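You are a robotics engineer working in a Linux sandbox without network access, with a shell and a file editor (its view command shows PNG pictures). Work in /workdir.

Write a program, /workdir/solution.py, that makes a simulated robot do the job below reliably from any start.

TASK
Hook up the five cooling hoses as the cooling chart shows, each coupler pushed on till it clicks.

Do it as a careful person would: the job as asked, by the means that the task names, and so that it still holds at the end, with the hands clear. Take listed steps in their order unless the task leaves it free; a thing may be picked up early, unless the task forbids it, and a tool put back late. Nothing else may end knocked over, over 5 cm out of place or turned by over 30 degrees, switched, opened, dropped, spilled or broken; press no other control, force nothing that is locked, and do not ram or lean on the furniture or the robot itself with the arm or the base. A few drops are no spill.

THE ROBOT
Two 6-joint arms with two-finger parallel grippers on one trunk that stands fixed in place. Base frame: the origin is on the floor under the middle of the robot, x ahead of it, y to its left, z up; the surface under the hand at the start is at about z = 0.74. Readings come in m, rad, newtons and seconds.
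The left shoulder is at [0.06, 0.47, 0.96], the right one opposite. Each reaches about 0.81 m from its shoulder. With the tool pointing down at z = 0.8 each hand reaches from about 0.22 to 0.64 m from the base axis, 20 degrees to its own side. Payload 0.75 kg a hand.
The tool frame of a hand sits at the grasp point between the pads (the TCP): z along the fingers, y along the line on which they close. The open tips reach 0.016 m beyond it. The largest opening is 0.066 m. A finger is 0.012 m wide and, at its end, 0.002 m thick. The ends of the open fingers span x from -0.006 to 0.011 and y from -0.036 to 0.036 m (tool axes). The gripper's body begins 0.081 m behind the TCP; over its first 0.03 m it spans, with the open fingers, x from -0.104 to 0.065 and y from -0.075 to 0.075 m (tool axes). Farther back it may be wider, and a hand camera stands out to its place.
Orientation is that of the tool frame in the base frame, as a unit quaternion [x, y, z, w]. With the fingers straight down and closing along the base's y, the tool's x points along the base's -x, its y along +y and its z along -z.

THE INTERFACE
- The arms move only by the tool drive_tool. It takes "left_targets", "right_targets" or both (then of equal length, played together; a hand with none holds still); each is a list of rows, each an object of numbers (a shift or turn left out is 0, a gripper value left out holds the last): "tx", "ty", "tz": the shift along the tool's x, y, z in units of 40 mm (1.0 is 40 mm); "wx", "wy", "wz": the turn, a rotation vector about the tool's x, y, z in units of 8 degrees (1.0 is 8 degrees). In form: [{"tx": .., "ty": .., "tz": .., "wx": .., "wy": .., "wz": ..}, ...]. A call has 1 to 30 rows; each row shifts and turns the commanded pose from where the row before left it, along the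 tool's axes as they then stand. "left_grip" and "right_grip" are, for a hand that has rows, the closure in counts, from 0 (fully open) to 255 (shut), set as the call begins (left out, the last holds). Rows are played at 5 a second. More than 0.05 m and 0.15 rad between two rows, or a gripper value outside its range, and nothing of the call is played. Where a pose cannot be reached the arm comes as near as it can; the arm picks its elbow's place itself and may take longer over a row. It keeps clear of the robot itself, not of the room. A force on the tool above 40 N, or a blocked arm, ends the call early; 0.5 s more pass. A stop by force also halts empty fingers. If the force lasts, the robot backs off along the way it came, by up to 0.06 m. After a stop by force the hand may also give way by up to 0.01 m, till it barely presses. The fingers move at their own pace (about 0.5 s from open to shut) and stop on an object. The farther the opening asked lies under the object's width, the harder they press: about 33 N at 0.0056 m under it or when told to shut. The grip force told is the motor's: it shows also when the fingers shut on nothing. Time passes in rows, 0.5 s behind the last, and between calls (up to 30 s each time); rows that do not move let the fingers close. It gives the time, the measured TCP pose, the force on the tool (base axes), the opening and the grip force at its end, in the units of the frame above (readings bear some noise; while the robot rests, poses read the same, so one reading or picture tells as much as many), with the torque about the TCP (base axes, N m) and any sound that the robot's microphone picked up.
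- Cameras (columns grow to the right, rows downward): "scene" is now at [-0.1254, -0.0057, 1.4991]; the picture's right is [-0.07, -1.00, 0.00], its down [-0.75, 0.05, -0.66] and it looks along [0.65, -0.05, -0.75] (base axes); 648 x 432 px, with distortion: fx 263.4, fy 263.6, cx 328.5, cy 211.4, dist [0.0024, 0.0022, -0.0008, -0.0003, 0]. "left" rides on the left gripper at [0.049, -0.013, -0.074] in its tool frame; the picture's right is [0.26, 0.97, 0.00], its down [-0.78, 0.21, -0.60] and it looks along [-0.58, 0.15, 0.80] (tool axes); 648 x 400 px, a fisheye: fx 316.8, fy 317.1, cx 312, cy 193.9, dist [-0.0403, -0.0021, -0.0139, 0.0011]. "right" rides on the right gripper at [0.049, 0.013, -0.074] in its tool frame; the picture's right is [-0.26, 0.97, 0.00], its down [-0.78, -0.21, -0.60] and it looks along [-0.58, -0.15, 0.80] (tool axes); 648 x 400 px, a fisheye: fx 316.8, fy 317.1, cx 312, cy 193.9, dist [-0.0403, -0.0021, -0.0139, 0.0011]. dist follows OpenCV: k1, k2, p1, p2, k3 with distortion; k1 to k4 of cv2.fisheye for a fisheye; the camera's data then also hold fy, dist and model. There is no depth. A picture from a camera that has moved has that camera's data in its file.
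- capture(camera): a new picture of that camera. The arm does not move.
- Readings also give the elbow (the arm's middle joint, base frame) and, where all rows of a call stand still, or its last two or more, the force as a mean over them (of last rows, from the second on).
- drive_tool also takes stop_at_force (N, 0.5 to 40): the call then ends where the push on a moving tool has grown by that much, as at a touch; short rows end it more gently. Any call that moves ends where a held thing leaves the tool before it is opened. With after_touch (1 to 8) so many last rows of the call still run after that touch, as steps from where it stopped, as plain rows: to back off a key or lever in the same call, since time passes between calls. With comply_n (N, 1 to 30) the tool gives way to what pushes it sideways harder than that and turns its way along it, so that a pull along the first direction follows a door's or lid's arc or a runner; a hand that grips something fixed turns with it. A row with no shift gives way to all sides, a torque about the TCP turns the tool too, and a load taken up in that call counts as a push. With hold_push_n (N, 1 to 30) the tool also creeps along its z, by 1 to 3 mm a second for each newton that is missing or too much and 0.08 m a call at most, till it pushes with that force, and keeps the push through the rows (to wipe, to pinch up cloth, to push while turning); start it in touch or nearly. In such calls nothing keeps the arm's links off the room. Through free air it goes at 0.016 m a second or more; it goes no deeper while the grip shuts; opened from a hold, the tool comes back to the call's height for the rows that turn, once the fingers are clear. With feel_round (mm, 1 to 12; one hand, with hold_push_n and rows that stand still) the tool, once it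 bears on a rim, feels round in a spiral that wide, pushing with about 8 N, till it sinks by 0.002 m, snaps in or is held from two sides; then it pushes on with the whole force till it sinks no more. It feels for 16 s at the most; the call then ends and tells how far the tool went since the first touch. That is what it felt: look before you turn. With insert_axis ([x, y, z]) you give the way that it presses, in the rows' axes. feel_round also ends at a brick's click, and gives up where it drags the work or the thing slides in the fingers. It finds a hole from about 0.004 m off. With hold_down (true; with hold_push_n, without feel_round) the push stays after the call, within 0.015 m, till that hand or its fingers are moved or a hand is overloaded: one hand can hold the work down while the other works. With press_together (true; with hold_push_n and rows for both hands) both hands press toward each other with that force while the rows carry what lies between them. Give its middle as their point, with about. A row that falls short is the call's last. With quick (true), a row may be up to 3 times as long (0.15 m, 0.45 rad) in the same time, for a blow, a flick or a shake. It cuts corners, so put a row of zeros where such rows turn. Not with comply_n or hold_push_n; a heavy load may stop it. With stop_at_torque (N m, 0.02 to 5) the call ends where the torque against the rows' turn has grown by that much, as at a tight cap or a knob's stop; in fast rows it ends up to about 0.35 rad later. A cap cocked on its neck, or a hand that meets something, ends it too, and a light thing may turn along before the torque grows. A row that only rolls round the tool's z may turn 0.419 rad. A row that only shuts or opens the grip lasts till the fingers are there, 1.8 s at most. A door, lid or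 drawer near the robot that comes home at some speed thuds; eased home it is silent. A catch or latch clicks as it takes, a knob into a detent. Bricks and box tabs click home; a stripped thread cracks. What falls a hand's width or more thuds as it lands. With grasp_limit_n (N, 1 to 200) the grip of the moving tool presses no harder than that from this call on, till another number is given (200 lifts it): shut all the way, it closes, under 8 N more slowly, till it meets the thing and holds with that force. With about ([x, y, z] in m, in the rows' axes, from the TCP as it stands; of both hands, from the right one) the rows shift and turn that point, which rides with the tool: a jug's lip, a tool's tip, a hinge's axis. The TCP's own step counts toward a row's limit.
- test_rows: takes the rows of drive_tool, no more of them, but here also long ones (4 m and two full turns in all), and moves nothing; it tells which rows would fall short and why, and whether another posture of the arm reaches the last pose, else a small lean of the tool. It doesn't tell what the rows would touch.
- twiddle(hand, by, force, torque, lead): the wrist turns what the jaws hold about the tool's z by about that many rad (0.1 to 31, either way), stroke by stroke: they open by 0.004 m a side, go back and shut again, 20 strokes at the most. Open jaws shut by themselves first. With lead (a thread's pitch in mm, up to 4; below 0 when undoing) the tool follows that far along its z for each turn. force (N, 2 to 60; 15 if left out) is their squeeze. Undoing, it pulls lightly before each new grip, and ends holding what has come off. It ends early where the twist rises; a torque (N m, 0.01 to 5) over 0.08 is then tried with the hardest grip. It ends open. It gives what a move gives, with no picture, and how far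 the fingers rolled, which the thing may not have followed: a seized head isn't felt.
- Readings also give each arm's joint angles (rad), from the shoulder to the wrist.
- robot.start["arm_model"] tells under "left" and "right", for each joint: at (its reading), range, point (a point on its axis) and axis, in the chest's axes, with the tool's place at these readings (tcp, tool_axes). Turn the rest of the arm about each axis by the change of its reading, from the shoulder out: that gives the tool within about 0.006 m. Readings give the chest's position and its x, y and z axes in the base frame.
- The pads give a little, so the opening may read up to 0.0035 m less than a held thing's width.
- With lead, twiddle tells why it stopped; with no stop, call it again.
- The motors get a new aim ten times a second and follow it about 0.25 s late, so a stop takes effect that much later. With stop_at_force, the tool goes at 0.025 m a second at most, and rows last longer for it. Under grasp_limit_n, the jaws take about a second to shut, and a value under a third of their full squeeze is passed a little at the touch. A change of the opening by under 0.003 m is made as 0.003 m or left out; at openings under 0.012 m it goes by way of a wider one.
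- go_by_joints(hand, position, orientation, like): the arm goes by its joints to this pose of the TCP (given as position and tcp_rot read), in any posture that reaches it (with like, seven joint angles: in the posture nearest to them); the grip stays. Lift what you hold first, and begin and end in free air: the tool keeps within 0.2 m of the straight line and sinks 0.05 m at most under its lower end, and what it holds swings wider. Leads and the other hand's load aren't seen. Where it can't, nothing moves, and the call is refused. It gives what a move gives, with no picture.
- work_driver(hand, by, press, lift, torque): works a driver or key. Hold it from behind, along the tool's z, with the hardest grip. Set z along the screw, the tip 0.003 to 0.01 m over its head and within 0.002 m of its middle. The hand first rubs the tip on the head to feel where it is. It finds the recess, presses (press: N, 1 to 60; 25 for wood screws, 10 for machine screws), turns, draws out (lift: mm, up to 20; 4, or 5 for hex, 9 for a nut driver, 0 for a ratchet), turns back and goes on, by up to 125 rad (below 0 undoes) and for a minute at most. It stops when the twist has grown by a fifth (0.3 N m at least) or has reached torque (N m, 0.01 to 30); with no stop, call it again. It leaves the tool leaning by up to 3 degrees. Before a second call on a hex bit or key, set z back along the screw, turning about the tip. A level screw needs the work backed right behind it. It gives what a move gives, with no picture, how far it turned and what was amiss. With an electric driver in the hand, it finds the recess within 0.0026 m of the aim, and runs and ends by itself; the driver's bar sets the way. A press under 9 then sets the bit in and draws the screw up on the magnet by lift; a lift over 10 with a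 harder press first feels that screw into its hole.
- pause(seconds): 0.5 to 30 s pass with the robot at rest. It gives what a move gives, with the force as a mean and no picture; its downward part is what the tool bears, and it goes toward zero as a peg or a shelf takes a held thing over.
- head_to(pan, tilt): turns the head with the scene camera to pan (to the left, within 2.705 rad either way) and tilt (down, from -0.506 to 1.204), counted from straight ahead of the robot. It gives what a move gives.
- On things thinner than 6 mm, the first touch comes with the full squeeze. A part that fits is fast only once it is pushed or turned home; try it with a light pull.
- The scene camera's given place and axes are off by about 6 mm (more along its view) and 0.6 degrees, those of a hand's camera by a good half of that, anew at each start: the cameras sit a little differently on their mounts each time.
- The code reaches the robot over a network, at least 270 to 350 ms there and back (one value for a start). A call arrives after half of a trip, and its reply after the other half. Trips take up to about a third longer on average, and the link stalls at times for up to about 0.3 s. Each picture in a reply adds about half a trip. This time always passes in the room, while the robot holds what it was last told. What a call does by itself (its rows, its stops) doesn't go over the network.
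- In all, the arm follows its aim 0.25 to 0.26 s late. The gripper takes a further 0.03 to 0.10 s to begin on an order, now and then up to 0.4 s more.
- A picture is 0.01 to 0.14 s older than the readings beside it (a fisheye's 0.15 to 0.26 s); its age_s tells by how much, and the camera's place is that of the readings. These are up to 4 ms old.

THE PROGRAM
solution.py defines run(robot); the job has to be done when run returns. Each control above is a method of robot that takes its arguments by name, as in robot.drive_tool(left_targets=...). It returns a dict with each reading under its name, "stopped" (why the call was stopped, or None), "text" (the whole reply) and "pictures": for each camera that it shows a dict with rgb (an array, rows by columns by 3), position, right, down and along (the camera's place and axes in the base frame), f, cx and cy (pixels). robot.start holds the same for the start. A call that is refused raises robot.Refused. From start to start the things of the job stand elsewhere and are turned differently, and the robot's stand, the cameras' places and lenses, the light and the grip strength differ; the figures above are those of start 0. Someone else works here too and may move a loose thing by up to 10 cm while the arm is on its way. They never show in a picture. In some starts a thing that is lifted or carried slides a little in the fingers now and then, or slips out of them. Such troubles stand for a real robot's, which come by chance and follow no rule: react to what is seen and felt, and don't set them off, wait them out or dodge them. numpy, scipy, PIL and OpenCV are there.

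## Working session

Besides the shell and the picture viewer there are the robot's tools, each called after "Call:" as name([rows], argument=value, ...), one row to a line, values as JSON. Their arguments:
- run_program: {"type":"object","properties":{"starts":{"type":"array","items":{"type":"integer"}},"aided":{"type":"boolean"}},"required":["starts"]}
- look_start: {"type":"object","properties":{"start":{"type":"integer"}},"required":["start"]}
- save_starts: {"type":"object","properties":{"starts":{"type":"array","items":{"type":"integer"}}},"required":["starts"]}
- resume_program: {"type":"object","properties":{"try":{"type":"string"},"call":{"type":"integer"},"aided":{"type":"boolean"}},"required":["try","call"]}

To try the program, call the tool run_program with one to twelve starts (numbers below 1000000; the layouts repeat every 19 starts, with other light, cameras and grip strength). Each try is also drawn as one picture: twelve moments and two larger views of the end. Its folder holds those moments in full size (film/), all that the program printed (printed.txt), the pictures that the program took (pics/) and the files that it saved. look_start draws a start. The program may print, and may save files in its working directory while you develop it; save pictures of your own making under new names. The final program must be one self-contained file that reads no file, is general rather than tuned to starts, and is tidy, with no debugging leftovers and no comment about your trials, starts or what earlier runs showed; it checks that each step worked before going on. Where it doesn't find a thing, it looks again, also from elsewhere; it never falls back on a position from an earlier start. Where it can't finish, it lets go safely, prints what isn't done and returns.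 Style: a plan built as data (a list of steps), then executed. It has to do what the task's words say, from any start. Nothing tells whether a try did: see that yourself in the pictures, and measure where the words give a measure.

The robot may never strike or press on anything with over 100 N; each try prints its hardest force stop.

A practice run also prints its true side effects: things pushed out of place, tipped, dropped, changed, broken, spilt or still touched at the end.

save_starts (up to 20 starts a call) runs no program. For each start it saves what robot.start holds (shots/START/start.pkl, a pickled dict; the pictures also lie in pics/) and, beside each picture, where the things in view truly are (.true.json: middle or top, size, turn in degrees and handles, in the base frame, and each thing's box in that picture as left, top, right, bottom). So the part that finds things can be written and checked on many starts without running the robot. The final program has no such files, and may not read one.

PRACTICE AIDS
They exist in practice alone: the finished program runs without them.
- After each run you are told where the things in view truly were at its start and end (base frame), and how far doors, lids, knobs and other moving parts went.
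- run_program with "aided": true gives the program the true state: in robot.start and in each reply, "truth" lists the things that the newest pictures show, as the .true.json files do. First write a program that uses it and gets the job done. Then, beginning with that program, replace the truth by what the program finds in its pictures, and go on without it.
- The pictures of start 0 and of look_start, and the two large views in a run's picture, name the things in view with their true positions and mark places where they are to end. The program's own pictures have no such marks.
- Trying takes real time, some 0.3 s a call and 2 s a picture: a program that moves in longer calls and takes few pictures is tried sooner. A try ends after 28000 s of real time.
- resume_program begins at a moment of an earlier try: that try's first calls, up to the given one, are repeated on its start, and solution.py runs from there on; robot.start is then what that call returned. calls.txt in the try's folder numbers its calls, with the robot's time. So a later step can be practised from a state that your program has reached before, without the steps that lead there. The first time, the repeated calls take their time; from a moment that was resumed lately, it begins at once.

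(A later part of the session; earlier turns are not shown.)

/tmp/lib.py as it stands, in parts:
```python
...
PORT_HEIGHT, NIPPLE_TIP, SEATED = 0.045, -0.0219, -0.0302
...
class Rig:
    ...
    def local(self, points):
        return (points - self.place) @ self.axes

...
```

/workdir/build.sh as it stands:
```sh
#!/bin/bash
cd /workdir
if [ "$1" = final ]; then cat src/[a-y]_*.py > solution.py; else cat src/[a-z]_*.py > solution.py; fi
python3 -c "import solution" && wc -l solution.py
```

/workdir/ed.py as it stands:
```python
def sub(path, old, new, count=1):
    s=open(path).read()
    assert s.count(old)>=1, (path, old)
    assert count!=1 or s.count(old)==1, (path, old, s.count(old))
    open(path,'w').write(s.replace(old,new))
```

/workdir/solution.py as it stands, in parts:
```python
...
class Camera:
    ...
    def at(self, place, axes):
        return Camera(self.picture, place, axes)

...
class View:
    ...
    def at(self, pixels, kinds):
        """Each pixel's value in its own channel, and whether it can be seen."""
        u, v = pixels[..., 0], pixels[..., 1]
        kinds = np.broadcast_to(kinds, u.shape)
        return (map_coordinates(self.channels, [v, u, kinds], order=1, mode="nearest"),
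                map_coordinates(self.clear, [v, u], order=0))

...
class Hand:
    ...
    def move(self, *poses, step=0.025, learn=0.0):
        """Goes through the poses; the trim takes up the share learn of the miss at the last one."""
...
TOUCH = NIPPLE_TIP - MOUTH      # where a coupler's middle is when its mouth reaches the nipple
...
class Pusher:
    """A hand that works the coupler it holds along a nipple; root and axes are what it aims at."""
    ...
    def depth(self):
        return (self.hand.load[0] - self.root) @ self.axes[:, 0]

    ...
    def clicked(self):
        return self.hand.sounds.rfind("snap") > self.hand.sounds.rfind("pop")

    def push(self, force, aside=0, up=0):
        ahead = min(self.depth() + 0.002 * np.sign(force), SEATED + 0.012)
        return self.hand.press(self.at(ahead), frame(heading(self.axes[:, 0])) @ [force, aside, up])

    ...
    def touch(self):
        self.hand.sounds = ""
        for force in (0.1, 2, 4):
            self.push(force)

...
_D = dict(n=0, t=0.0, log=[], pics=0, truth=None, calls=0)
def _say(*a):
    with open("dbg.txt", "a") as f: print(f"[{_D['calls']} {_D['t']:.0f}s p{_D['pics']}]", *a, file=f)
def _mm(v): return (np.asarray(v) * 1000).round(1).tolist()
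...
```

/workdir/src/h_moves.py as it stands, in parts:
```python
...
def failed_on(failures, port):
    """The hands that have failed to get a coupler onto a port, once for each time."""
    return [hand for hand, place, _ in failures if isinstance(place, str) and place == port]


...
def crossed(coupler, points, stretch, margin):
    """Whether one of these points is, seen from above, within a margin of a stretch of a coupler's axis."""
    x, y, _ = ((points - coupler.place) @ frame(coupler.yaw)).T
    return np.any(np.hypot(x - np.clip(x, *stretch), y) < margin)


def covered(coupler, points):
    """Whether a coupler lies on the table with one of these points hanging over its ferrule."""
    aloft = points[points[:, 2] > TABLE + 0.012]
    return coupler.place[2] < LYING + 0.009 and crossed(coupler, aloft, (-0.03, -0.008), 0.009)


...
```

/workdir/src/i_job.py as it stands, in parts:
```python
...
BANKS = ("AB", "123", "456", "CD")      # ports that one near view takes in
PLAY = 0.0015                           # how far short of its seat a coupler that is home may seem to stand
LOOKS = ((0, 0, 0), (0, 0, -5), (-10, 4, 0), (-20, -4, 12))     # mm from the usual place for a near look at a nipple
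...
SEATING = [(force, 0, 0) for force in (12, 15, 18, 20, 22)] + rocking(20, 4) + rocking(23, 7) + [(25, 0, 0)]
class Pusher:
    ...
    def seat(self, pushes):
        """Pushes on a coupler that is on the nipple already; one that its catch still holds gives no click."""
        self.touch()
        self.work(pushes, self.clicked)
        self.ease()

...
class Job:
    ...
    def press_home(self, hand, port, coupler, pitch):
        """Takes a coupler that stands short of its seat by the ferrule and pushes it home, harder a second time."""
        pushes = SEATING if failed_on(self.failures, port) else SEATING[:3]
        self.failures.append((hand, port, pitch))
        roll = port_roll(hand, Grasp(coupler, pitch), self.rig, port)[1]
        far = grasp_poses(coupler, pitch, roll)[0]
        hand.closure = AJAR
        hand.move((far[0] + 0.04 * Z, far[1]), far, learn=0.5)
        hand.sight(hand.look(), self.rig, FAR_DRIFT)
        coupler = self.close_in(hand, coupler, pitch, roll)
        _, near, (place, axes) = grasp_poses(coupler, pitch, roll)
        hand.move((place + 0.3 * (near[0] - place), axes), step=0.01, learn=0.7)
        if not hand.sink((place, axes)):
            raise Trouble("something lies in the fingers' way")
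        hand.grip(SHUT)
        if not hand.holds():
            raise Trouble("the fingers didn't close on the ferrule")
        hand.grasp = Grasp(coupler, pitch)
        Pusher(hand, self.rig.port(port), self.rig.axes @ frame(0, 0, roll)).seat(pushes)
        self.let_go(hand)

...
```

Call:
resume_program(try="040_start152", call=406)

```text
start 152: the program ran to its end; ended at 970 s after 97 calls; force stops 0; side effects: none; picture: runs/053_start152/film.png
truly, at the start (base frame, m): blue hose middle [0.302, 0.373, 0.746]; blue hose coupler middle [0.389, 0.465, 0.75], turned -69.0 degrees; blue hose coupler middle [0.428, 0.364, 0.75], turned -69.0 degrees; blue hose middle [0.334, 0.041, 0.746]; blue hose coupler middle [0.395, 0.153, 0.75], turned -58.0 degrees; blue hose coupler middle [0.47, 0.043, 0.75], turned -66.0 degrees; black hose middle [0.383, -0.28, 0.746]; black hose coupler middle [0.453, -0.175, 0.75], turned -59.0 degrees; black hose coupler middle [0.509, -0.268, 0.75], turned -59.0 degrees; red hose middle [0.313, 0.184, 0.746]; red hose coupler middle [0.37, 0.297, 0.75], turned -53.0 degrees; red hose coupler middle [0.437, 0.212, 0.75], turned -54.0 degrees; red hose middle [0.296, -0.068, 0.751]; red hose coupler middle [0.367, 0.015, 0.751], turned 158.0 degrees; red hose coupler middle [0.393, -0.049, 0.75], turned 83.0 degrees
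truly, at the end (base frame, m): blue hose middle [0.425, 0.251, 0.774]; blue hose coupler middle [0.526, 0.375, 0.785], turned -90.0 degrees; blue hose coupler middle [0.526, 0.125, 0.785], turned -91.0 degrees; blue hose middle [0.413, 0.275, 0.765]; blue hose coupler middle [0.526, 0.325, 0.785], turned -90.0 degrees; blue hose coupler middle [0.525, 0.225, 0.785], turned -90.0 degrees; black hose middle [0.416, 0.1, 0.764]; black hose coupler middle [0.526, 0.175, 0.785], turned -90.0 degrees; black hose coupler middle [0.526, 0.025, 0.785], turned -90.0 degrees; red hose middle [0.425, -0.05, 0.778]; red hose coupler middle [0.526, 0.075, 0.785], turned -90.0 degrees; red hose coupler middle [0.526, -0.175, 0.786], turned -90.0 degrees; red hose middle [0.414, -0.075, 0.769]; red hose coupler middle [0.526, -0.125, 0.785], turned 91.0 degrees; red hose coupler middle [0.526, -0.025, 0.785], turned 90.0 degrees
True []
```

```bash
cd /workdir && grep -E "PRINT|STOPPED|pushed|OVER|MOVE|survey|SHIFT|EMPTY|HEARD|picked|SEAT 6|TROUBLE|CROSSED" runs/053_start152/dbg.txt | cut -c1-170
```

```text
[7 802s p4] EMPTY ['D']
[24 833s p9] survey b['A','3'] b['B','1'] k['2','5'] r['6','C'] r['4',(430,-26,-29)]
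[24 833s p9] MOVE 0 0.4 right pick:(430,-26,-29),20 plug:D
[28 842s p11] CROSSED (-0.03, -0.008)
[28 842s p11] TROUBLE in pick a hose hangs over the coupler
[28 842s p11] PRINT pick: a hose hangs over the coupler
[35 852s p12] survey b['A','3'] b['B','1'] k['2','5'] r['6','C'] r['4',(430,-26,-29)]
[35 852s p12] MOVE 0 8.1 left shift:(431,-24,-27),25
[35 852s p12] SHIFT [-63.0, 1.2, -2.5] -2.7 [-55.0, 0.0, 0.0]
[50 881s p15] survey b['A','3'] b['B','1'] k['2','5'] r['6','C'] r['4',(386,-20,-52)]
[50 881s p15] MOVE 0 1.5 right pick:(386,-20,-52),15 plug:D
[57 895s p17] CROSSED (0, 0.022)
[58 898s p17] picked gap 0.0111
[76 932s p19] HEARD snap
[78 934s p19] pushed True
[90 954s p23] SEAT 6 0.0 -0.0 -0.1 0.76
[97 970s p25] survey b['A','3'] b['B','1'] k['2','5'] r['4','D'] r['6','C']
```

```bash
cd /workdir && cat > inject2.py <<'E'

# ---- fault injection (development only)
_I = dict(plugs=0)
_put = Pusher.put_on
def _put2(p):
    _I["plugs"] += 1; n = _I["plugs"]; h = p.hand
    _D.update(root=p.root, rig=_D["job"].rig)
    if n == 9:
        h.move(p.at(TOUCH - 0.006), step=0.004); _say("INJECT lost"); return True
    if n in (1, 4, 6, 7):
        for before in (0.015, 0.011, 0.007, 0.003): h.move(p.at(TOUCH - before), step=0.004, learn=0.6)
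        h.move(p.at(TOUCH + 0.001), step=0.003); p.touch()
        for f in {1: (6,), 4: (6, 9), 6: (), 7: (6, 8)}[n]:
            if not p.clicked(): p.push(f)
        p.push(0); _say("INJECT half", p.clicked(), _mm(p.depth())); return True
    return _put(p)
Pusher.put_on = _put2
E
./build.sh; cat inject2.py >> solution.py; cp -r src src_v9a
```

```text
2036 solution.py
```

Call:
run_program(starts=[127,140,142])

```text
start 127: the program ran to its end; ended at 1473 s after 749 calls; force stops 0; side effects: none; picture: runs/054_start127/film.png
truly, at the start (base frame, m): blue hose middle [0.292, 0.438, 0.746]; blue hose coupler middle [0.418, 0.451, 0.75], turned -110.0 degrees; blue hose coupler middle [0.381, 0.349, 0.75], turned -110.0 degrees; blue hose middle [0.311, 0.11, 0.746]; blue hose coupler middle [0.431, 0.149, 0.75], turned -97.0 degrees; blue hose coupler middle [0.417, 0.042, 0.75], turned -97.0 degrees; black hose middle [0.389, -0.214, 0.751]; black hose coupler middle [0.508, -0.234, 0.751], turned -123.0 degrees; black hose coupler middle [0.474, -0.296, 0.75], turned -109.0 degrees; red hose middle [0.27, 0.181, 0.749]; red hose coupler middle [0.39, 0.2, 0.75], turned -106.0 degrees; red hose coupler middle [0.372, 0.109, 0.75], turned -101.0 degrees; red hose middle [0.382, -0.147, 0.746]; red hose coupler middle [0.457, -0.044, 0.75], turned -62.0 degrees; red hose coupler middle [0.507, -0.14, 0.75], turned -62.0 degrees
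truly, at the end (base frame, m): blue hose middle [0.425, 0.25, 0.775]; blue hose coupler middle [0.525, 0.375, 0.786], turned -89.0 degrees; blue hose coupler middle [0.526, 0.125, 0.785], turned -91.0 degrees; blue hose middle [0.413, 0.274, 0.766]; blue hose coupler middle [0.525, 0.325, 0.785], turned -89.0 degrees; blue hose coupler middle [0.525, 0.225, 0.785], turned -90.0 degrees; black hose middle [0.415, 0.1, 0.762]; black hose coupler middle [0.526, 0.175, 0.785], turned -90.0 degrees; black hose coupler middle [0.525, 0.025, 0.784], turned -91.0 degrees; red hose middle [0.427, -0.05, 0.769]; red hose coupler middle [0.526, 0.075, 0.785], turned -89.0 degrees; red hose coupler middle [0.526, -0.175, 0.785], turned -90.0 degrees; red hose middle [0.413, -0.076, 0.772]; red hose coupler middle [0.526, -0.025, 0.785], turned -90.0 degrees; red hose coupler middle [0.526, -0.125, 0.786], turned -90.0 degrees
All five hoses are hooked up as the chart shows.

start 140: the program ran to its end; ended at 1507 s after 736 calls; force stops 0; side effects: none; picture: runs/054_start140/film.png
truly, at the start (base frame, m): blue hose middle [0.433, 0.334, 0.746]; blue hose coupler middle [0.559, 0.329, 0.75], turned -117.0 degrees; blue hose coupler middle [0.509, 0.233, 0.75], turned -117.0 degrees; blue hose middle [0.396, -0.18, 0.746]; blue hose coupler middle [0.513, -0.133, 0.75], turned -94.0 degrees; blue hose coupler middle [0.507, -0.241, 0.75], turned -94.0 degrees; black hose middle [0.328, -0.327, 0.746]; black hose coupler middle [0.433, -0.257, 0.75], turned -82.0 degrees; black hose coupler middle [0.449, -0.364, 0.75], turned -82.0 degrees; red hose middle [0.375, 0.0, 0.746]; red hose coupler middle [0.449, 0.102, 0.75], turned -61.0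 degrees; red hose coupler middle [0.501, 0.007, 0.75], turned -61.0 degrees; red hose middle [0.286, -0.141, 0.749]; red hose coupler middle [0.398, -0.106, 0.75], turned -102.0 degrees; red hose coupler middle [0.4, -0.2, 0.751], turned -95.0 degrees
truly, at the end (base frame, m): blue hose middle [0.413, 0.076, 0.77]; blue hose coupler middle [0.526, 0.125, 0.785], turned -90.0 degrees; blue hose coupler middle [0.525, 0.025, 0.786], turned -90.0 degrees; blue hose middle [0.427, 0.05, 0.765]; blue hose coupler middle [0.526, 0.175, 0.785], turned -89.0 degrees; blue hose coupler middle [0.526, -0.075, 0.785], turned -91.0 degrees; black hose middle [0.416, -0.1, 0.766]; black hose coupler middle [0.526, -0.025, 0.786], turned -91.0 degrees; black hose coupler middle [0.526, -0.175, 0.785], turned -89.0 degrees; red hose middle [0.426, -0.249, 0.771]; red hose coupler middle [0.526, -0.125, 0.785], turned -89.0 degrees; red hose coupler middle [0.525, -0.374, 0.785], turned -92.0 degrees; red hose middle [0.412, -0.277, 0.774]; red hose coupler middle [0.526, -0.225, 0.786], turned -89.0 degrees; red hose coupler middle [0.526, -0.325, 0.785], turned -90.0 degrees
All five hoses are hooked up as the chart shows.

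start 142: the program ran to its end; ended at 1427 s after 683 calls; force stops 0; side effects: none; picture: runs/054_start142/film.png
truly, at the start (base frame, m): blue hose middle [0.364, 0.36, 0.746]; blue hose coupler middle [0.488, 0.384, 0.75], turned -104.0 degrees; blue hose coupler middle [0.462, 0.28, 0.75], turned -104.0 degrees; blue hose middle [0.291, -0.135, 0.749]; blue hose coupler middle [0.409, -0.102, 0.75], turned -100.0 degrees; blue hose coupler middle [0.4, -0.201, 0.75], turned -98.0 degrees; black hose middle [0.306, -0.371, 0.746]; black hose coupler middle [0.431, -0.355, 0.75], turned -108.0 degrees; black hose coupler middle [0.398, -0.457, 0.75], turned -108.0 degrees; red hose middle [0.326, 0.106, 0.746]; red hose coupler middle [0.435, 0.17, 0.75], turned -85.0 degrees; red hose coupler middle [0.444, 0.062, 0.75], turned -85.0 degrees; red hose middle [0.274, -0.198, 0.746]; red hose coupler middle [0.392, -0.154, 0.75], turned -95.0 degrees; red hose coupler middle [0.383, -0.262, 0.75], turned -95.0 degrees
truly, at the end (base frame, m): blue hose middle [0.362, 0.127, 0.773]; blue hose coupler middle [0.476, 0.175, 0.786], turned -90.0 degrees; blue hose coupler middle [0.476, 0.075, 0.785], turned -90.0 degrees; blue hose middle [0.376, 0.099, 0.77]; blue hose coupler middle [0.476, 0.225, 0.785], turned -89.0 degrees; blue hose coupler middle [0.476, -0.025, 0.785], turned -91.0 degrees; black hose middle [0.366, -0.051, 0.764]; black hose coupler middle [0.476, 0.025, 0.785], turned -90.0 degrees; black hose coupler middle [0.476, -0.125, 0.785], turned -91.0 degrees; red hose middle [0.363, -0.226, 0.769]; red hose coupler middle [0.476, -0.175, 0.786], turned -89.0 degrees; red hose coupler middle [0.476, -0.275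, 0.785], turned -90.0 degrees; red hose middle [0.377, -0.2, 0.764]; red hose coupler middle [0.476, -0.075, 0.785], turned -89.0 degrees; red hose coupler middle [0.476, -0.325, 0.785], turned -92.0 degrees
All five hoses are hooked up as the chart shows.
```

```bash
cd /workdir && for s in 127 140 142; do echo == $s; grep -E "PRINT|STOPPED|pushed [FN]|OVER|press_home|SHIFT|EMPTY|pop|thud|SEAT|CROSSED|INJECT|snap" runs/054_start$s/dbg.txt | sed 's/^\[[0-9]* [0-9]*s //' | awk '/SEAT/ {if ($4!="none" && $4<1) {printf "%s:%s/%s ", $3,$4,$7; next}} /snap/ {printf "snap "; next} {printf "| %s ", $0}' | cut -c1-3000; echo; done
```

```text
== 127
| p13] INJECT half False -36.1 | p14] EMPTY ['1'] | p15] SEAT 1 none | p16] SEAT 1 none | p17] SEAT 1 none | p18] SEAT 1 none snap snap | p41] INJECT half False -32.6 snap | p51] INJECT half False -37.1 | p52] EMPTY ['A'] | p53] SEAT A none | p54] SEAT A none | p55] SEAT A none | p56] SEAT A none | p60] INJECT half False -32.7 snap | p70] INJECT lost | p71] EMPTY ['4'] | p72] SEAT 4 none | p73] SEAT 4 none | p74] SEAT 4 none | p75] SEAT 4 none snap | p82] STOPPED stopped in row 7 (right hand): the held thing left the tool; the commanded pose is now the measured one | p82] HEARD thud | p82] PRINT pick: the coupler slipped or caught on something | p82] STOPPED stopped in row 1 (right hand): the held thing left the tool; the commanded pose is now the measured one | p85] CROSSED (-0.03, -0.008) | p85] PRINT pick: a hose hangs over the coupler | p86] SHIFT [-43.6, -0.6, -2.5] -0.8 [-55.0, 0.0, 0.0] | p91] PRINT pick: something lies in the fingers' way | p92] SHIFT [-43.6, 1.2, -2.5] -2.2 [-49.8, -23.2, 0.0] snap snap snap | p111] SEAT A 6.6 1.1 0.0 0.67 B:-0.9/0.74 1:-0.4/0.72 | p112] SEAT 2 7.3 0.1 0.4 0.7 3:-0.1/0.71 4:-0.2/0.71 | p113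] SEAT 5 1.6 -0.2 0.3 0.64 6:-0.3/0.74 C:-0.7/0.71 D:-0.3/0.69 | p114] MOVE 0.1 left press_home:A,(514,368,6),20 snap | p116] pushed None A:0.2/0.59 B:-0.4/0.68 1:-0.1/0.73 | p119] SEAT 2 7.5 0.2 0.4 0.62 3:-0.0/0.72 4:-0.1/0.66 | p120] SEAT 5 1.5 -0.1 0.2 0.64 6:-0.2/0.7 C:-0.5/0.75 D:-0.0/0.7 | p121] MOVE 0.0 left press_home:2,(514,168,2),20 | p123] pushed None A:0.2/0.58 B:-0.2/0.66 1:0.0/0.73 | p126] SEAT 2 4.7 0.1 -0.0 0.69 3:0.2/0.68 4:-0.1/0.64 | p127] SEAT 5 1.6 -0.2 0.3 0.62 6:-0.4/0.66 C:-0.4/0.78 D:-0.1/0.72 | p128] MOVE 1.5 left press_home:2,(516,168,0),20 snap | p130] pushed None A:0.0/0.63 B:-0.1/0.62 1:-0.3/0.68 2:0.3/0.7 3:-0.1/0.72 4:-0.2/0.7 | p134] SEAT 5 1.4 -0.1 0.3 0.65 6:-0.4/0.69 C:-0.3/0.73 D:0.1/0.64 | p136] PRINT All five hoses are hooked up as the chart shows. 

== 140
| p16] INJECT half False -35.2 | p17] EMPTY ['3'] | p18] SEAT 3 none | p19] SEAT 3 none | p20] SEAT 3 none | p21] SEAT 3 none snap snap | p35] INJECT half False -33.4 | p38] STOPPED stopped in row 5 (left hand): the held thing left the tool; the commanded pose is now the measured one | p38] PRINT pick: the coupler slipped or caught on something snap | p48] INJECT half False -36.2 | p49] EMPTY ['2'] | p50] SEAT 2 none | p51] SEAT 2 none | p52] SEAT 2 none | p53] SEAT 2 none | p57] INJECT half False -34.1 snap | p65] STOPPED stopped in row 7 (right hand): the held thing left the tool; the commanded pose is now the measured one | p65] PRINT pick: the coupler slipped or caught on something | p70] INJECT lost | p71] EMPTY ['D'] | p72] SEAT D none | p73] SEAT D none | p74] SEAT D none | p75] SEAT D none | p77] STOPPED stopped in row 11 (right hand): the held thing left the tool; the commanded pose is now the measured one | p77] HEARD thud | p77] PRINT lift: the coupler slipped or caught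 on something snap | p85] STOPPED stopped in row 5 (right hand): the held thing left the tool; the commanded pose is now the measured one | p85] PRINT pick: the coupler slipped or caught on something snap snap snap A:-0.1/0.65 | p102] SEAT B 5.8 -0.2 -0.4 0.67 1:-0.2/0.77 | p103] SEAT 2 7.7 -0.2 0.0 0.72 3:-0.1/0.75 4:-0.3/0.86 5:0.1/0.74 6:-0.3/0.75 C:-0.3/0.77 D:-0.1/0.67 | p105] MOVE 0.0 left press_home:B,(510,119,-1),20 | p107] pushed None A:-0.2/0.61 | p109] SEAT B 4.0 -0.3 -0.6 0.7 1:-0.2/0.79 | p110] SEAT 2 7.7 -0.1 -0.0 0.85 3:0.0/0.7 4:-0.3/0.78 5:-0.1/0.76 6:-0.4/0.76 C:-0.4/0.8 D:-0.0/0.66 | p112] MOVE 1.5 left press_home:B,(512,119,0),20 snap | p114] pushed None A:0.1/0.64 B:-0.1/0.64 1:-0.2/0.82 | p117] SEAT 2 7.9 -0.0 0.3 0.77 3:0.2/0.72 4:-0.4/0.84 5:-0.0/0.69 6:-0.2/0.75 C:-0.3/0.73 D:-0.2/0.75 | p119] MOVE 0.4 right press_home:2,(507,-31,0),20 | p121] pushed None A:0.3/0.66 B:0.2/0.63 1:-0.4/0.8 | p124] SEAT 2 5.0 -0.1 0.0 0.83 3:0.2/0.75 4:-0.5/0.88 5:-0.1/0.77 6:-0.2/0.74 C:-0.3/0.77 D:-0.2/0.75 | p126] MOVE 1.9 right press_home:2,(509,-31,0),20 snap | p128] pushed None A:0.3/0.64 B:0.0/0.62 1:-0.1/0.79 2:-0.6/0.73 3:0.2/0.73 4:-0.4/0.83 5:-0.1/0.73 6:-0.3/0.71 C:-0.4/0.83 D:-0.3/0.71 | p134] PRINT All five hoses are hooked up as the chart shows. 

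== 142
| p16] INJECT half False -36.5 | p17] EMPTY ['4'] | p18] SEAT 4 none | p19] SEAT 4 none | p20] SEAT 4 none | p21] SEAT 4 none snap snap | p35] INJECT half False -32.3 snap | p45] INJECT half False -38.5 | p46] EMPTY ['5'] | p47] SEAT 5 none | p48] SEAT 5 none | p49] SEAT 5 none | p50] SEAT 5 none | p54] INJECT half False -34.8 snap | p64] INJECT lost | p65] EMPTY ['3'] | p66] SEAT 3 none | p67] SEAT 3 none | p68] SEAT 3 none | p69] SEAT 3 none snap snap snap snap A:0.2/0.61 B:0.1/0.62 1:-0.1/0.66 2:-0.3/0.72 3:-0.5/0.8 4:-0.2/0.83 | p92] SEAT 5 6.3 -0.1 -0.3 0.78 6:-0.3/0.76 | p93] SEAT C 4.9 0.2 -0.5 0.84 D:-0.1/0.69 | p93] MOVE 0.0 right press_home:5,(463,-122,0),20 | p95] pushed None A:0.3/0.66 B:0.1/0.62 1:-0.1/0.7 2:-0.3/0.72 3:-0.3/0.7 4:-0.2/0.85 | p99] SEAT 5 4.3 -0.1 -0.2 0.82 6:-0.2/0.76 | p100] SEAT C 4.9 0.2 -0.3 0.84 D:-0.2/0.7 | p100] MOVE 1.5 right press_home:5,(465,-121,0),20 snap | p102] pushed None A:0.3/0.65 B:-0.1/0.63 1:-0.0/0.62 2:-0.2/0.72 3:-0.5/0.74 4:-0.2/0.82 5:0.2/0.77 6:-0.2/0.77 | p107] SEAT C 4.9 0.2 -0.5 0.82 D:-0.1/0.71 | p107] MOVE 0.0 right press_home:C,(465,-272,1),20 | p109] pushed None A:0.2/0.62 B:0.2/0.65 1:0.1/0.61 2:-0.1/0.78 3:-0.5/0.78 4:-0.1/0.8 5:0.4/0.77 6:-0.2/0.74 | p114] SEAT C 3.6 0.0 -0.0 0.88 D:-0.4/0.7 | p114] MOVE 1.5 right press_home:C,(466,-272,0),20 snap | p116] pushed None A:0.7/0.6 B:0.1/0.61 1:0.1/0.61 2:-0.3/0.8 3:-0.5/0.77 4:-0.2/0.82 5:0.3/0.81 6:-0.2/0.76 C:-0.4/0.85 D:-0.2/0.73 | p122] PRINT All five hoses are hooked up as the chart shows. 
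```

```bash
cd /workdir && python3 - <<'E'
from ed import sub
sub('src/i_job.py','''and pushes it home, harder a second time."""
        pushes = SEATING if failed_on(self.failures, port) else SEATING[:3]
''','''and pushes it home; gently, if that may do."""
        nearly = self.rig.local(coupler.place)[0] > SEATED - 0.003 and not failed_on(self.failures, port)
''')
sub('src/i_job.py','.seat(pushes)','.seat(SEATING[:3] if nearly else SEATING)')
sub('src/i_job.py','PLAY = 0.0015','PLAY = 0.0013')
E
./build.sh; awk 'length>120' src/[a-y]_*.py
```

```text
2036 solution.py
```

Call:
run_program(starts=[158,159,160,161,162,163,164,165,166,167,168,171])

```text
start 158: the program ran to its end; ended at 856 s after 439 calls; force stops 0; side effects: none; picture: runs/055_start158/film.png
truly, at the start (base frame, m): blue hose middle [0.263, 0.192, 0.749]; blue hose coupler middle [0.375, 0.247, 0.75], turned -87.0 degrees; blue hose coupler middle [0.38, 0.154, 0.751], turned -84.0 degrees; blue hose middle [0.357, -0.083, 0.75]; blue hose coupler middle [0.447, 0.001, 0.75], turned -75.0 degrees; blue hose coupler middle [0.486, -0.1, 0.75], turned -74.0 degrees; black hose middle [0.365, -0.392, 0.746]; black hose coupler middle [0.458, -0.305, 0.75], turned -72.0 degrees; black hose coupler middle [0.491, -0.408, 0.75], turned -72.0 degrees; red hose middle [0.359, 0.175, 0.746]; red hose coupler middle [0.483, 0.204, 0.75], turned -102.0 degrees; red hose coupler middle [0.459, 0.099, 0.75], turned -100.0 degrees; red hose middle [0.368, -0.093, 0.746]; red hose coupler middle [0.494, -0.046, 0.75], turned -91.0 degrees; red hose coupler middle [0.468, -0.16, 0.75], turned -93.0 degrees
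truly, at the end (base frame, m): blue hose middle [0.426, 0.099, 0.77]; blue hose coupler middle [0.526, 0.225, 0.785], turned -89.0 degrees; blue hose coupler middle [0.526, -0.025, 0.784], turned -91.0 degrees; blue hose middle [0.412, 0.128, 0.773]; blue hose coupler middle [0.526, 0.175, 0.785], turned -90.0 degrees; blue hose coupler middle [0.526, 0.075, 0.785], turned -91.0 degrees; black hose middle [0.416, -0.049, 0.763]; black hose coupler middle [0.526, 0.025, 0.784], turned -90.0 degrees; black hose coupler middle [0.526, -0.125, 0.785], turned -89.0 degrees; red hose middle [0.426, -0.2, 0.774]; red hose coupler middle [0.526, -0.075, 0.785], turned -90.0 degrees; red hose coupler middle [0.526, -0.325, 0.785], turned -90.0 degrees; red hose middle [0.414, -0.225, 0.764]; red hose coupler middle [0.526, -0.175, 0.785], turned -90.0 degrees; red hose coupler middle [0.526, -0.275, 0.785], turned -90.0 degrees
All five hoses are hooked up as the chart shows.

start 159: the program ran to its end; ended at 867 s after 433 calls; force stops 0; side effects: none; picture: runs/055_start159/film.png
truly, at the start (base frame, m): blue hose middle [0.433, 0.334, 0.746]; blue hose coupler middle [0.559, 0.329, 0.75], turned -117.0 degrees; blue hose coupler middle [0.509, 0.233, 0.75], turned -117.0 degrees; blue hose middle [0.396, -0.18, 0.746]; blue hose coupler middle [0.513, -0.133, 0.75], turned -94.0 degrees; blue hose coupler middle [0.507, -0.241, 0.75], turned -94.0 degrees; black hose middle [0.328, -0.327, 0.746]; black hose coupler middle [0.433, -0.257, 0.75], turned -82.0 degrees; black hose coupler middle [0.449, -0.364, 0.75], turned -82.0 degrees; red hose middle [0.375, 0.0, 0.746]; red hose coupler middle [0.449, 0.102, 0.75], turned -61.0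 degrees; red hose coupler middle [0.501, 0.007, 0.75], turned -61.0 degrees; red hose middle [0.286, -0.141, 0.749]; red hose coupler middle [0.398, -0.106, 0.75], turned -102.0 degrees; red hose coupler middle [0.4, -0.2, 0.751], turned -95.0 degrees
truly, at the end (base frame, m): blue hose middle [0.413, 0.076, 0.769]; blue hose coupler middle [0.526, 0.125, 0.785], turned -90.0 degrees; blue hose coupler middle [0.526, 0.025, 0.785], turned -91.0 degrees; blue hose middle [0.427, 0.049, 0.765]; blue hose coupler middle [0.526, 0.175, 0.785], turned -89.0 degrees; blue hose coupler middle [0.526, -0.075, 0.785], turned -91.0 degrees; black hose middle [0.415, -0.099, 0.766]; black hose coupler middle [0.526, -0.025, 0.785], turned -90.0 degrees; black hose coupler middle [0.526, -0.175, 0.785], turned -89.0 degrees; red hose middle [0.412, -0.277, 0.774]; red hose coupler middle [0.526, -0.225, 0.785], turned -89.0 degrees; red hose coupler middle [0.525, -0.325, 0.786], turned -90.0 degrees; red hose middle [0.426, -0.249, 0.771]; red hose coupler middle [0.526, -0.125, 0.785], turned -90.0 degrees; red hose coupler middle [0.526, -0.375, 0.785], turned -91.0 degrees
All five hoses are hooked up as the chart shows.

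start 160: the program ran to its end; ended at 1098 s after 531 calls; force stops 0; side effects: none; picture: runs/055_start160/film.png
truly, at the start (base frame, m): blue hose middle [0.4, 0.4, 0.746]; blue hose coupler middle [0.516, 0.453, 0.75], turned -91.0 degrees; blue hose coupler middle [0.514, 0.345, 0.75], turned -91.0 degrees; blue hose middle [0.398, 0.052, 0.746]; blue hose coupler middle [0.51, 0.112, 0.75], turned -87.0 degrees; blue hose coupler middle [0.515, 0.004, 0.75], turned -87.0 degrees; black hose middle [0.38, -0.164, 0.746]; black hose coupler middle [0.498, -0.112, 0.75], turned -90.0 degrees; black hose coupler middle [0.491, -0.219, 0.75], turned -91.0 degrees; red hose middle [0.377, 0.231, 0.746]; red hose coupler middle [0.49, 0.288, 0.75], turned -89.0 degrees; red hose coupler middle [0.492, 0.18, 0.75], turned -89.0 degrees; red hose middle [0.372, -0.151, 0.749]; red hose coupler middle [0.453, -0.061, 0.75], turned -69.0 degrees; red hose coupler middle [0.503, -0.155, 0.75], turned -70.0 degrees
truly, at the end (base frame, m): blue hose middle [0.426, 0.199, 0.772]; blue hose coupler middle [0.526, 0.325, 0.785], turned -89.0 degrees; blue hose coupler middle [0.526, 0.075, 0.785], turned -91.0 degrees; blue hose middle [0.412, 0.227, 0.776]; blue hose coupler middle [0.526, 0.275, 0.786], turned -90.0 degrees; blue hose coupler middle [0.525, 0.175, 0.786], turned -91.0 degrees; black hose middle [0.416, 0.05, 0.764]; black hose coupler middle [0.526, 0.125, 0.785], turned -90.0 degrees; black hose coupler middle [0.526, -0.025, 0.785], turned -89.0 degrees; red hose middle [0.426, -0.099, 0.771]; red hose coupler middle [0.526, 0.025, 0.785], turned -89.0 degrees; red hose coupler middle [0.526, -0.224, 0.785], turned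 -92.0 degrees; red hose middle [0.412, -0.127, 0.775]; red hose coupler middle [0.526, -0.075, 0.786], turned -89.0 degrees; red hose coupler middle [0.526, -0.175, 0.785], turned -90.0 degrees
All five hoses are hooked up as the chart shows.

start 161: the program ran to its end; ended at 983 s after 474 calls; force stops 0; side effects: none; picture: runs/055_start161/film.png
truly, at the start (base frame, m): blue hose middle [0.364, 0.36, 0.746]; blue hose coupler middle [0.488, 0.384, 0.75], turned -104.0 degrees; blue hose coupler middle [0.462, 0.28, 0.75], turned -104.0 degrees; blue hose middle [0.291, -0.135, 0.749]; blue hose coupler middle [0.409, -0.102, 0.75], turned -100.0 degrees; blue hose coupler middle [0.4, -0.201, 0.75], turned -98.0 degrees; black hose middle [0.306, -0.37, 0.746]; black hose coupler middle [0.431, -0.354, 0.75], turned -108.0 degrees; black hose coupler middle [0.398, -0.457, 0.75], turned -108.0 degrees; red hose middle [0.326, 0.107, 0.746]; red hose coupler middle [0.435, 0.17, 0.75], turned -85.0 degrees; red hose coupler middle [0.444, 0.063, 0.75], turned -85.0 degrees; red hose middle [0.274, -0.198, 0.746]; red hose coupler middle [0.392, -0.154, 0.75], turned -95.0 degrees; red hose coupler middle [0.383, -0.262, 0.75], turned -95.0 degrees
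truly, at the end (base frame, m): blue hose middle [0.362, 0.127, 0.774]; blue hose coupler middle [0.476, 0.175, 0.785], turned -90.0 degrees; blue hose coupler middle [0.476, 0.075, 0.786], turned -90.0 degrees; blue hose middle [0.376, 0.1, 0.77]; blue hose coupler middle [0.476, 0.225, 0.785], turned -89.0 degrees; blue hose coupler middle [0.476, -0.024, 0.785], turned -91.0 degrees; black hose middle [0.366, -0.05, 0.765]; black hose coupler middle [0.476, 0.025, 0.785], turned -90.0 degrees; black hose coupler middle [0.476, -0.125, 0.785], turned -90.0 degrees; red hose middle [0.363, -0.227, 0.771]; red hose coupler middle [0.476, -0.175, 0.786], turned -90.0 degrees; red hose coupler middle [0.476, -0.275, 0.785], turned -90.0 degrees; red hose middle [0.377, -0.199, 0.766]; red hose coupler middle [0.476, -0.075, 0.785], turned -88.0 degrees; red hose coupler middle [0.476, -0.324, 0.785], turned -92.0 degrees
All five hoses are hooked up as the chart shows.

start 162: the program ran to its end; ended at 1151 s after 559 calls; force stops 1, the hardest at 40 N; side effects: none; picture: runs/055_start162/film.png
truly, at the start (base frame, m): blue hose middle [0.347, 0.234, 0.746]; blue hose coupler middle [0.452, 0.305, 0.75], turned -81.0 degrees; blue hose coupler middle [0.468, 0.198, 0.75], turned -81.0 degrees; blue hose middle [0.399, 0.043, 0.746]; blue hose coupler middle [0.514, 0.096, 0.75], turned -91.0 degrees; blue hose coupler middle [0.512, -0.012, 0.75], turned -91.0 degrees; black hose middle [0.442, -0.319, 0.746]; black hose coupler middle [0.565, -0.289, 0.75], turned -102.0 degrees; black hose coupler middle [0.544, -0.395, 0.75], turned -102.0 degrees; red hose middle [0.273, 0.095, 0.749]; red hose coupler middle [0.369,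 0.166, 0.75], turned -83.0 degrees; red hose coupler middle [0.401, 0.069, 0.751], turned -80.0 degrees; red hose middle [0.377, -0.124, 0.746]; red hose coupler middle [0.494, -0.075, 0.75], turned -92.0 degrees; red hose coupler middle [0.489, -0.183, 0.75], turned -92.0 degrees
truly, at the end (base frame, m): blue hose middle [0.426, 0.199, 0.771]; blue hose coupler middle [0.526, 0.324, 0.785], turned -88.0 degrees; blue hose coupler middle [0.526, 0.075, 0.785], turned -90.0 degrees; blue hose middle [0.412, 0.228, 0.775]; blue hose coupler middle [0.526, 0.275, 0.786], turned -90.0 degrees; blue hose coupler middle [0.526, 0.175, 0.785], turned -91.0 degrees; black hose middle [0.416, 0.049, 0.763]; black hose coupler middle [0.526, 0.125, 0.785], turned -90.0 degrees; black hose coupler middle [0.525, -0.025, 0.785], turned -89.0 degrees; red hose middle [0.412, -0.127, 0.775]; red hose coupler middle [0.526, -0.075, 0.786], turned -89.0 degrees; red hose coupler middle [0.526, -0.175, 0.786], turned -91.0 degrees; red hose middle [0.426, -0.099, 0.771]; red hose coupler middle [0.526, 0.025, 0.785], turned -89.0 degrees; red hose coupler middle [0.525, -0.225, 0.785], turned -92.0 degrees
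All five hoses are hooked up as the chart shows.

start 163: the program ran to its end; ended at 1064 s after 519 calls; force stops 0; side effects: none; picture: runs/055_start163/film.png
truly, at the start (base frame, m): blue hose middle [0.325, 0.357, 0.746]; blue hose coupler middle [0.425, 0.435, 0.75], turned -77.0 degrees; blue hose coupler middle [0.449, 0.329, 0.75], turned -77.0 degrees; blue hose middle [0.339, 0.056, 0.746]; blue hose coupler middle [0.456, 0.104, 0.75], turned -93.0 degrees; blue hose coupler middle [0.45, -0.004, 0.75], turned -93.0 degrees; black hose middle [0.349, -0.321, 0.746]; black hose coupler middle [0.439, -0.233, 0.75], turned -71.0 degrees; black hose coupler middle [0.474, -0.335, 0.75], turned -71.0 degrees; red hose middle [0.36, 0.184, 0.746]; red hose coupler middle [0.466, 0.254, 0.75], turned -82.0 degrees; red hose coupler middle [0.481, 0.147, 0.75], turned -82.0 degrees; red hose middle [0.305, -0.073, 0.746]; red hose coupler middle [0.43, -0.054, 0.75], turned -106.0 degrees; red hose coupler middle [0.4, -0.157, 0.75], turned -106.0 degrees
truly, at the end (base frame, m): blue hose middle [0.426, 0.199, 0.771]; blue hose coupler middle [0.526, 0.325, 0.785], turned -89.0 degrees; blue hose coupler middle [0.526, 0.076, 0.785], turned -91.0 degrees; blue hose middle [0.412, 0.227, 0.775]; blue hose coupler middle [0.526, 0.275, 0.785], turned -90.0 degrees; blue hose coupler middle [0.526, 0.175, 0.786], turned -90.0 degrees; black hose middle [0.416, 0.051, 0.763]; black hose coupler middle [0.526, 0.125, 0.785], turned -91.0 degrees; black hose coupler middle [0.526, -0.025, 0.785], turned -90.0 degrees; red hose middle [0.426, -0.099, 0.771]; red hose coupler middle [0.526, 0.025, 0.785], turned -89.0 degrees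; red hose coupler middle [0.526, -0.225, 0.785], turned -91.0 degrees; red hose middle [0.412, -0.127, 0.774]; red hose coupler middle [0.526, -0.075, 0.785], turned -90.0 degrees; red hose coupler middle [0.526, -0.175, 0.785], turned -90.0 degrees
All five hoses are hooked up as the chart shows.

start 164: the program ran to its end; ended at 876 s after 434 calls; force stops 0; side effects: none; picture: runs/055_start164/film.png
truly, at the start (base frame, m): blue hose middle [0.445, 0.33, 0.746]; blue hose coupler middle [0.57, 0.31, 0.75], turned -124.0 degrees; blue hose coupler middle [0.509, 0.221, 0.75], turned -124.0 degrees; blue hose middle [0.374, -0.103, 0.75]; blue hose coupler middle [0.495, -0.1, 0.75], turned -109.0 degrees; blue hose coupler middle [0.459, -0.202, 0.75], turned -109.0 degrees; black hose middle [0.268, -0.361, 0.746]; black hose coupler middle [0.384, -0.312, 0.75], turned -92.0 degrees; black hose coupler middle [0.38, -0.42, 0.75], turned -92.0 degrees; red hose middle [0.382, 0.024, 0.746]; red hose coupler middle [0.501, 0.065, 0.75], turned -96.0 degrees; red hose coupler middle [0.489, -0.042, 0.75], turned -96.0 degrees; red hose middle [0.255, -0.081, 0.745]; red hose coupler middle [0.38, -0.063, 0.75], turned -107.0 degrees; red hose coupler middle [0.348, -0.166, 0.75], turned -107.0 degrees
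truly, at the end (base frame, m): blue hose middle [0.427, 0.099, 0.766]; blue hose coupler middle [0.526, 0.225, 0.785], turned -90.0 degrees; blue hose coupler middle [0.526, -0.025, 0.785], turned -91.0 degrees; blue hose middle [0.413, 0.137, 0.771]; blue hose coupler middle [0.526, 0.175, 0.785], turned -90.0 degrees; blue hose coupler middle [0.526, 0.075, 0.785], turned -90.0 degrees; black hose middle [0.415, -0.049, 0.769]; black hose coupler middle [0.526, 0.025, 0.785], turned -89.0 degrees; black hose coupler middle [0.526, -0.125, 0.785], turned -90.0 degrees; red hose middle [0.425, -0.2, 0.777]; red hose coupler middle [0.526, -0.075, 0.785], turned -90.0 degrees; red hose coupler middle [0.525, -0.325, 0.786], turned -91.0 degrees; red hose middle [0.413, -0.224, 0.766]; red hose coupler middle [0.526, -0.175, 0.785], turned -90.0 degrees; red hose coupler middle [0.525, -0.275, 0.786], turned -90.0 degrees
All five hoses are hooked up as the chart shows.

start 165: the program ran to its end; ended at 1031 s after 506 calls; force stops 2, the hardest at 40 N; side effects: none; picture: runs/055_start165/film.png
truly, at the start (base frame, m): blue hose middle [0.292, 0.438, 0.746]; blue hose coupler middle [0.418, 0.451, 0.75], turned -110.0 degrees; blue hose coupler middle [0.381, 0.349, 0.75], turned -110.0 degrees; blue hose middle [0.311, 0.11, 0.746]; blue hose coupler middle [0.431, 0.149, 0.75], turned -97.0 degrees; blue hose coupler middle [0.417, 0.042, 0.75], turned -97.0 degrees; black hose middle [0.389, -0.214, 0.751]; black hose coupler middle [0.508, -0.234, 0.751], turned -123.0 degrees; black hose coupler middle [0.474, -0.296, 0.75], turned -109.0 degrees; red hose middle [0.27, 0.181, 0.749]; red hose coupler middle [0.391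, 0.2, 0.75], turned -106.0 degrees; red hose coupler middle [0.372, 0.109, 0.75], turned -101.0 degrees; red hose middle [0.382, -0.147, 0.746]; red hose coupler middle [0.457, -0.044, 0.75], turned -62.0 degrees; red hose coupler middle [0.507, -0.14, 0.75], turned -62.0 degrees
truly, at the end (base frame, m): blue hose middle [0.425, 0.25, 0.776]; blue hose coupler middle [0.526, 0.375, 0.786], turned -89.0 degrees; blue hose coupler middle [0.526, 0.125, 0.786], turned -91.0 degrees; blue hose middle [0.413, 0.275, 0.766]; blue hose coupler middle [0.526, 0.325, 0.785], turned -90.0 degrees; blue hose coupler middle [0.525, 0.225, 0.785], turned -91.0 degrees; black hose middle [0.416, 0.099, 0.764]; black hose coupler middle [0.526, 0.175, 0.785], turned -90.0 degrees; black hose coupler middle [0.526, 0.025, 0.785], turned -90.0 degrees; red hose middle [0.426, -0.049, 0.771]; red hose coupler middle [0.526, 0.075, 0.785], turned -89.0 degrees; red hose coupler middle [0.525, -0.175, 0.785], turned -92.0 degrees; red hose middle [0.412, -0.077, 0.774]; red hose coupler middle [0.526, -0.025, 0.785], turned -89.0 degrees; red hose coupler middle [0.526, -0.125, 0.785], turned -90.0 degrees
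All five hoses are hooked up as the chart shows.

start 166: the program ran to its end; ended at 1074 s after 517 calls; force stops 0; side effects: none; picture: runs/055_start166/film.png
truly, at the start (base frame, m): blue hose middle [0.373, 0.421, 0.746]; blue hose coupler middle [0.5, 0.418, 0.75], turned -117.0 degrees; blue hose coupler middle [0.451, 0.322, 0.75], turned -117.0 degrees; blue hose middle [0.356, 0.048, 0.746]; blue hose coupler middle [0.469, 0.105, 0.75], turned -89.0 degrees; blue hose coupler middle [0.472, -0.004, 0.75], turned -89.0 degrees; black hose middle [0.367, -0.308, 0.746]; black hose coupler middle [0.468, -0.233, 0.75], turned -79.0 degrees; black hose coupler middle [0.489, -0.339, 0.75], turned -79.0 degrees; red hose middle [0.332, 0.205, 0.746]; red hose coupler middle [0.44, 0.27, 0.75], turned -84.0 degrees; red hose coupler middle [0.451, 0.163, 0.75], turned -84.0 degrees; red hose middle [0.365, -0.114, 0.746]; red hose coupler middle [0.485, -0.075, 0.75], turned -98.0 degrees; red hose coupler middle [0.471, -0.182, 0.75], turned -98.0 degrees
truly, at the end (base frame, m): blue hose middle [0.426, 0.2, 0.771]; blue hose coupler middle [0.526, 0.325, 0.785], turned -89.0 degrees; blue hose coupler middle [0.526, 0.075, 0.785], turned -91.0 degrees; blue hose middle [0.412, 0.226, 0.775]; blue hose coupler middle [0.526, 0.275, 0.785], turned -90.0 degrees; blue hose coupler middle [0.526, 0.175, 0.786], turned -90.0 degrees; black hose middle [0.416, 0.052, 0.764]; black hose coupler middle [0.526, 0.125, 0.785], turned -90.0 degrees; black hose coupler middle [0.526, -0.025, 0.785], turned -91.0 degrees; red hose middle [0.412, -0.128, 0.774]; red hose coupler middle [0.526, -0.075, 0.785], turned -90.0 degrees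; red hose coupler middle [0.526, -0.175, 0.785], turned -90.0 degrees; red hose middle [0.426, -0.099, 0.771]; red hose coupler middle [0.526, 0.025, 0.785], turned -89.0 degrees; red hose coupler middle [0.526, -0.224, 0.785], turned -92.0 degrees
All five hoses are hooked up as the chart shows.

start 167: the program ran to its end; ended at 918 s after 457 calls; force stops 0; side effects: none; picture: runs/055_start167/film.png
truly, at the start (base frame, m): blue hose middle [0.344, 0.247, 0.746]; blue hose coupler middle [0.456, 0.306, 0.75], turned -88.0 degrees; blue hose coupler middle [0.46, 0.198, 0.75], turned -88.0 degrees; blue hose middle [0.315, -0.129, 0.746]; blue hose coupler middle [0.409, -0.045, 0.75], turned -74.0 degrees; blue hose coupler middle [0.44, -0.149, 0.75], turned -74.0 degrees; black hose middle [0.299, -0.293, 0.746]; black hose coupler middle [0.414, -0.242, 0.75], turned -91.0 degrees; black hose coupler middle [0.412, -0.35, 0.75], turned -91.0 degrees; red hose middle [0.379, 0.04, 0.746]; red hose coupler middle [0.499, 0.08, 0.75], turned -97.0 degrees; red hose coupler middle [0.486, -0.027, 0.75], turned -97.0 degrees; red hose middle [0.385, -0.292, 0.777]; red hose coupler middle [0.502, -0.26, 0.75], turned -104.0 degrees; red hose coupler middle [0.476, -0.365, 0.75], turned -103.0 degrees
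truly, at the end (base frame, m): blue hose middle [0.413, 0.076, 0.768]; blue hose coupler middle [0.526, 0.125, 0.786], turned -90.0 degrees; blue hose coupler middle [0.526, 0.025, 0.785], turned -90.0 degrees; blue hose middle [0.427, 0.05, 0.766]; blue hose coupler middle [0.526, 0.175, 0.785], turned -89.0 degrees; blue hose coupler middle [0.526, -0.075, 0.785], turned -91.0 degrees; black hose middle [0.415, -0.1, 0.767]; black hose coupler middle [0.526, -0.025, 0.785], turned -90.0 degrees; black hose coupler middle [0.526, -0.175, 0.785], turned -89.0 degrees; red hose middle [0.425, -0.248, 0.773]; red hose coupler middle [0.526, -0.125, 0.785], turned -90.0 degrees; red hose coupler middle [0.525, -0.374, 0.785], turned -92.0 degrees; red hose middle [0.418, -0.291, 0.794]; red hose coupler middle [0.526, -0.225, 0.785], turned -90.0 degrees; red hose coupler middle [0.526, -0.325, 0.785], turned -89.0 degrees
All five hoses are hooked up as the chart shows.

start 168: the program ran to its end; ended at 1039 s after 503 calls; force stops 0; side effects: none; picture: runs/055_start168/film.png
truly, at the start (base frame, m): blue hose middle [0.391, 0.296, 0.749]; blue hose coupler middle [0.498, 0.353, 0.75], turned -90.0 degrees; blue hose coupler middle [0.512, 0.256, 0.75], turned -84.0 degrees; blue hose middle [0.336, 0.205, 0.751]; blue hose coupler middle [0.426, 0.326, 0.753], turned -58.0 degrees; blue hose coupler middle [0.458, 0.141, 0.75], turned -88.0 degrees; black hose middle [0.316, -0.098, 0.746]; black hose coupler middle [0.438, -0.052, 0.75], turned -99.0 degrees; black hose coupler middle [0.421, -0.159, 0.75], turned -99.0 degrees; red hose middle [0.305, 0.241, 0.749]; red hose coupler middle [0.413, 0.297, 0.75], turned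 -89.0 degrees; red hose coupler middle [0.424, 0.193, 0.75], turned -90.0 degrees; red hose middle [0.256, 0.052, 0.745]; red hose coupler middle [0.381, 0.071, 0.75], turned -106.0 degrees; red hose coupler middle [0.35, -0.032, 0.75], turned -107.0 degrees
truly, at the end (base frame, m): blue hose middle [0.412, 0.277, 0.771]; blue hose coupler middle [0.526, 0.325, 0.785], turned -90.0 degrees; blue hose coupler middle [0.526, 0.225, 0.786], turned -91.0 degrees; blue hose middle [0.427, 0.25, 0.765]; blue hose coupler middle [0.526, 0.375, 0.785], turned -89.0 degrees; blue hose coupler middle [0.526, 0.126, 0.785], turned -91.0 degrees; black hose middle [0.416, 0.092, 0.767]; black hose coupler middle [0.526, 0.175, 0.785], turned -90.0 degrees; black hose coupler middle [0.526, 0.025, 0.785], turned -90.0 degrees; red hose middle [0.426, -0.05, 0.772]; red hose coupler middle [0.525, 0.075, 0.785], turned -89.0 degrees; red hose coupler middle [0.526, -0.175, 0.785], turned -91.0 degrees; red hose middle [0.412, -0.078, 0.775]; red hose coupler middle [0.526, -0.025, 0.785], turned -90.0 degrees; red hose coupler middle [0.526, -0.125, 0.785], turned -89.0 degrees
All five hoses are hooked up as the chart shows.

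start 171: the program ran to its end; ended at 970 s after 477 calls; force stops 0; side effects: none; picture: runs/055_start171/film.png
truly, at the start (base frame, m): blue hose middle [0.302, 0.374, 0.746]; blue hose coupler middle [0.389, 0.465, 0.75], turned -69.0 degrees; blue hose coupler middle [0.428, 0.364, 0.75], turned -69.0 degrees; blue hose middle [0.334, 0.041, 0.746]; blue hose coupler middle [0.395, 0.153, 0.75], turned -58.0 degrees; blue hose coupler middle [0.47, 0.044, 0.75], turned -66.0 degrees; black hose middle [0.383, -0.28, 0.746]; black hose coupler middle [0.453, -0.175, 0.75], turned -59.0 degrees; black hose coupler middle [0.509, -0.267, 0.75], turned -59.0 degrees; red hose middle [0.313, 0.184, 0.746]; red hose coupler middle [0.37, 0.297, 0.75], turned -53.0 degrees; red hose coupler middle [0.437, 0.212, 0.75], turned -54.0 degrees; red hose middle [0.296, -0.068, 0.751]; red hose coupler middle [0.367, 0.015, 0.751], turned 158.0 degrees; red hose coupler middle [0.393, -0.048, 0.75], turned 83.0 degrees
truly, at the end (base frame, m): blue hose middle [0.425, 0.251, 0.775]; blue hose coupler middle [0.526, 0.375, 0.785], turned -90.0 degrees; blue hose coupler middle [0.526, 0.125, 0.785], turned -91.0 degrees; blue hose middle [0.414, 0.274, 0.765]; blue hose coupler middle [0.526, 0.325, 0.785], turned -90.0 degrees; blue hose coupler middle [0.526, 0.225, 0.785], turned -90.0 degrees; black hose middle [0.416, 0.1, 0.764]; black hose coupler middle [0.526, 0.175, 0.785], turned -90.0 degrees; black hose coupler middle [0.526, 0.025, 0.785], turned -90.0 degrees; red hose middle [0.425, -0.051, 0.778]; red hose coupler middle [0.526, 0.075, 0.785], turned -90.0 degrees; red hose coupler middle [0.526, -0.175, 0.785], turned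 -90.0 degrees; red hose middle [0.414, -0.074, 0.768]; red hose coupler middle [0.526, -0.125, 0.785], turned 91.0 degrees; red hose coupler middle [0.526, -0.025, 0.785], turned 90.0 degrees
All five hoses are hooked up as the chart shows.
```

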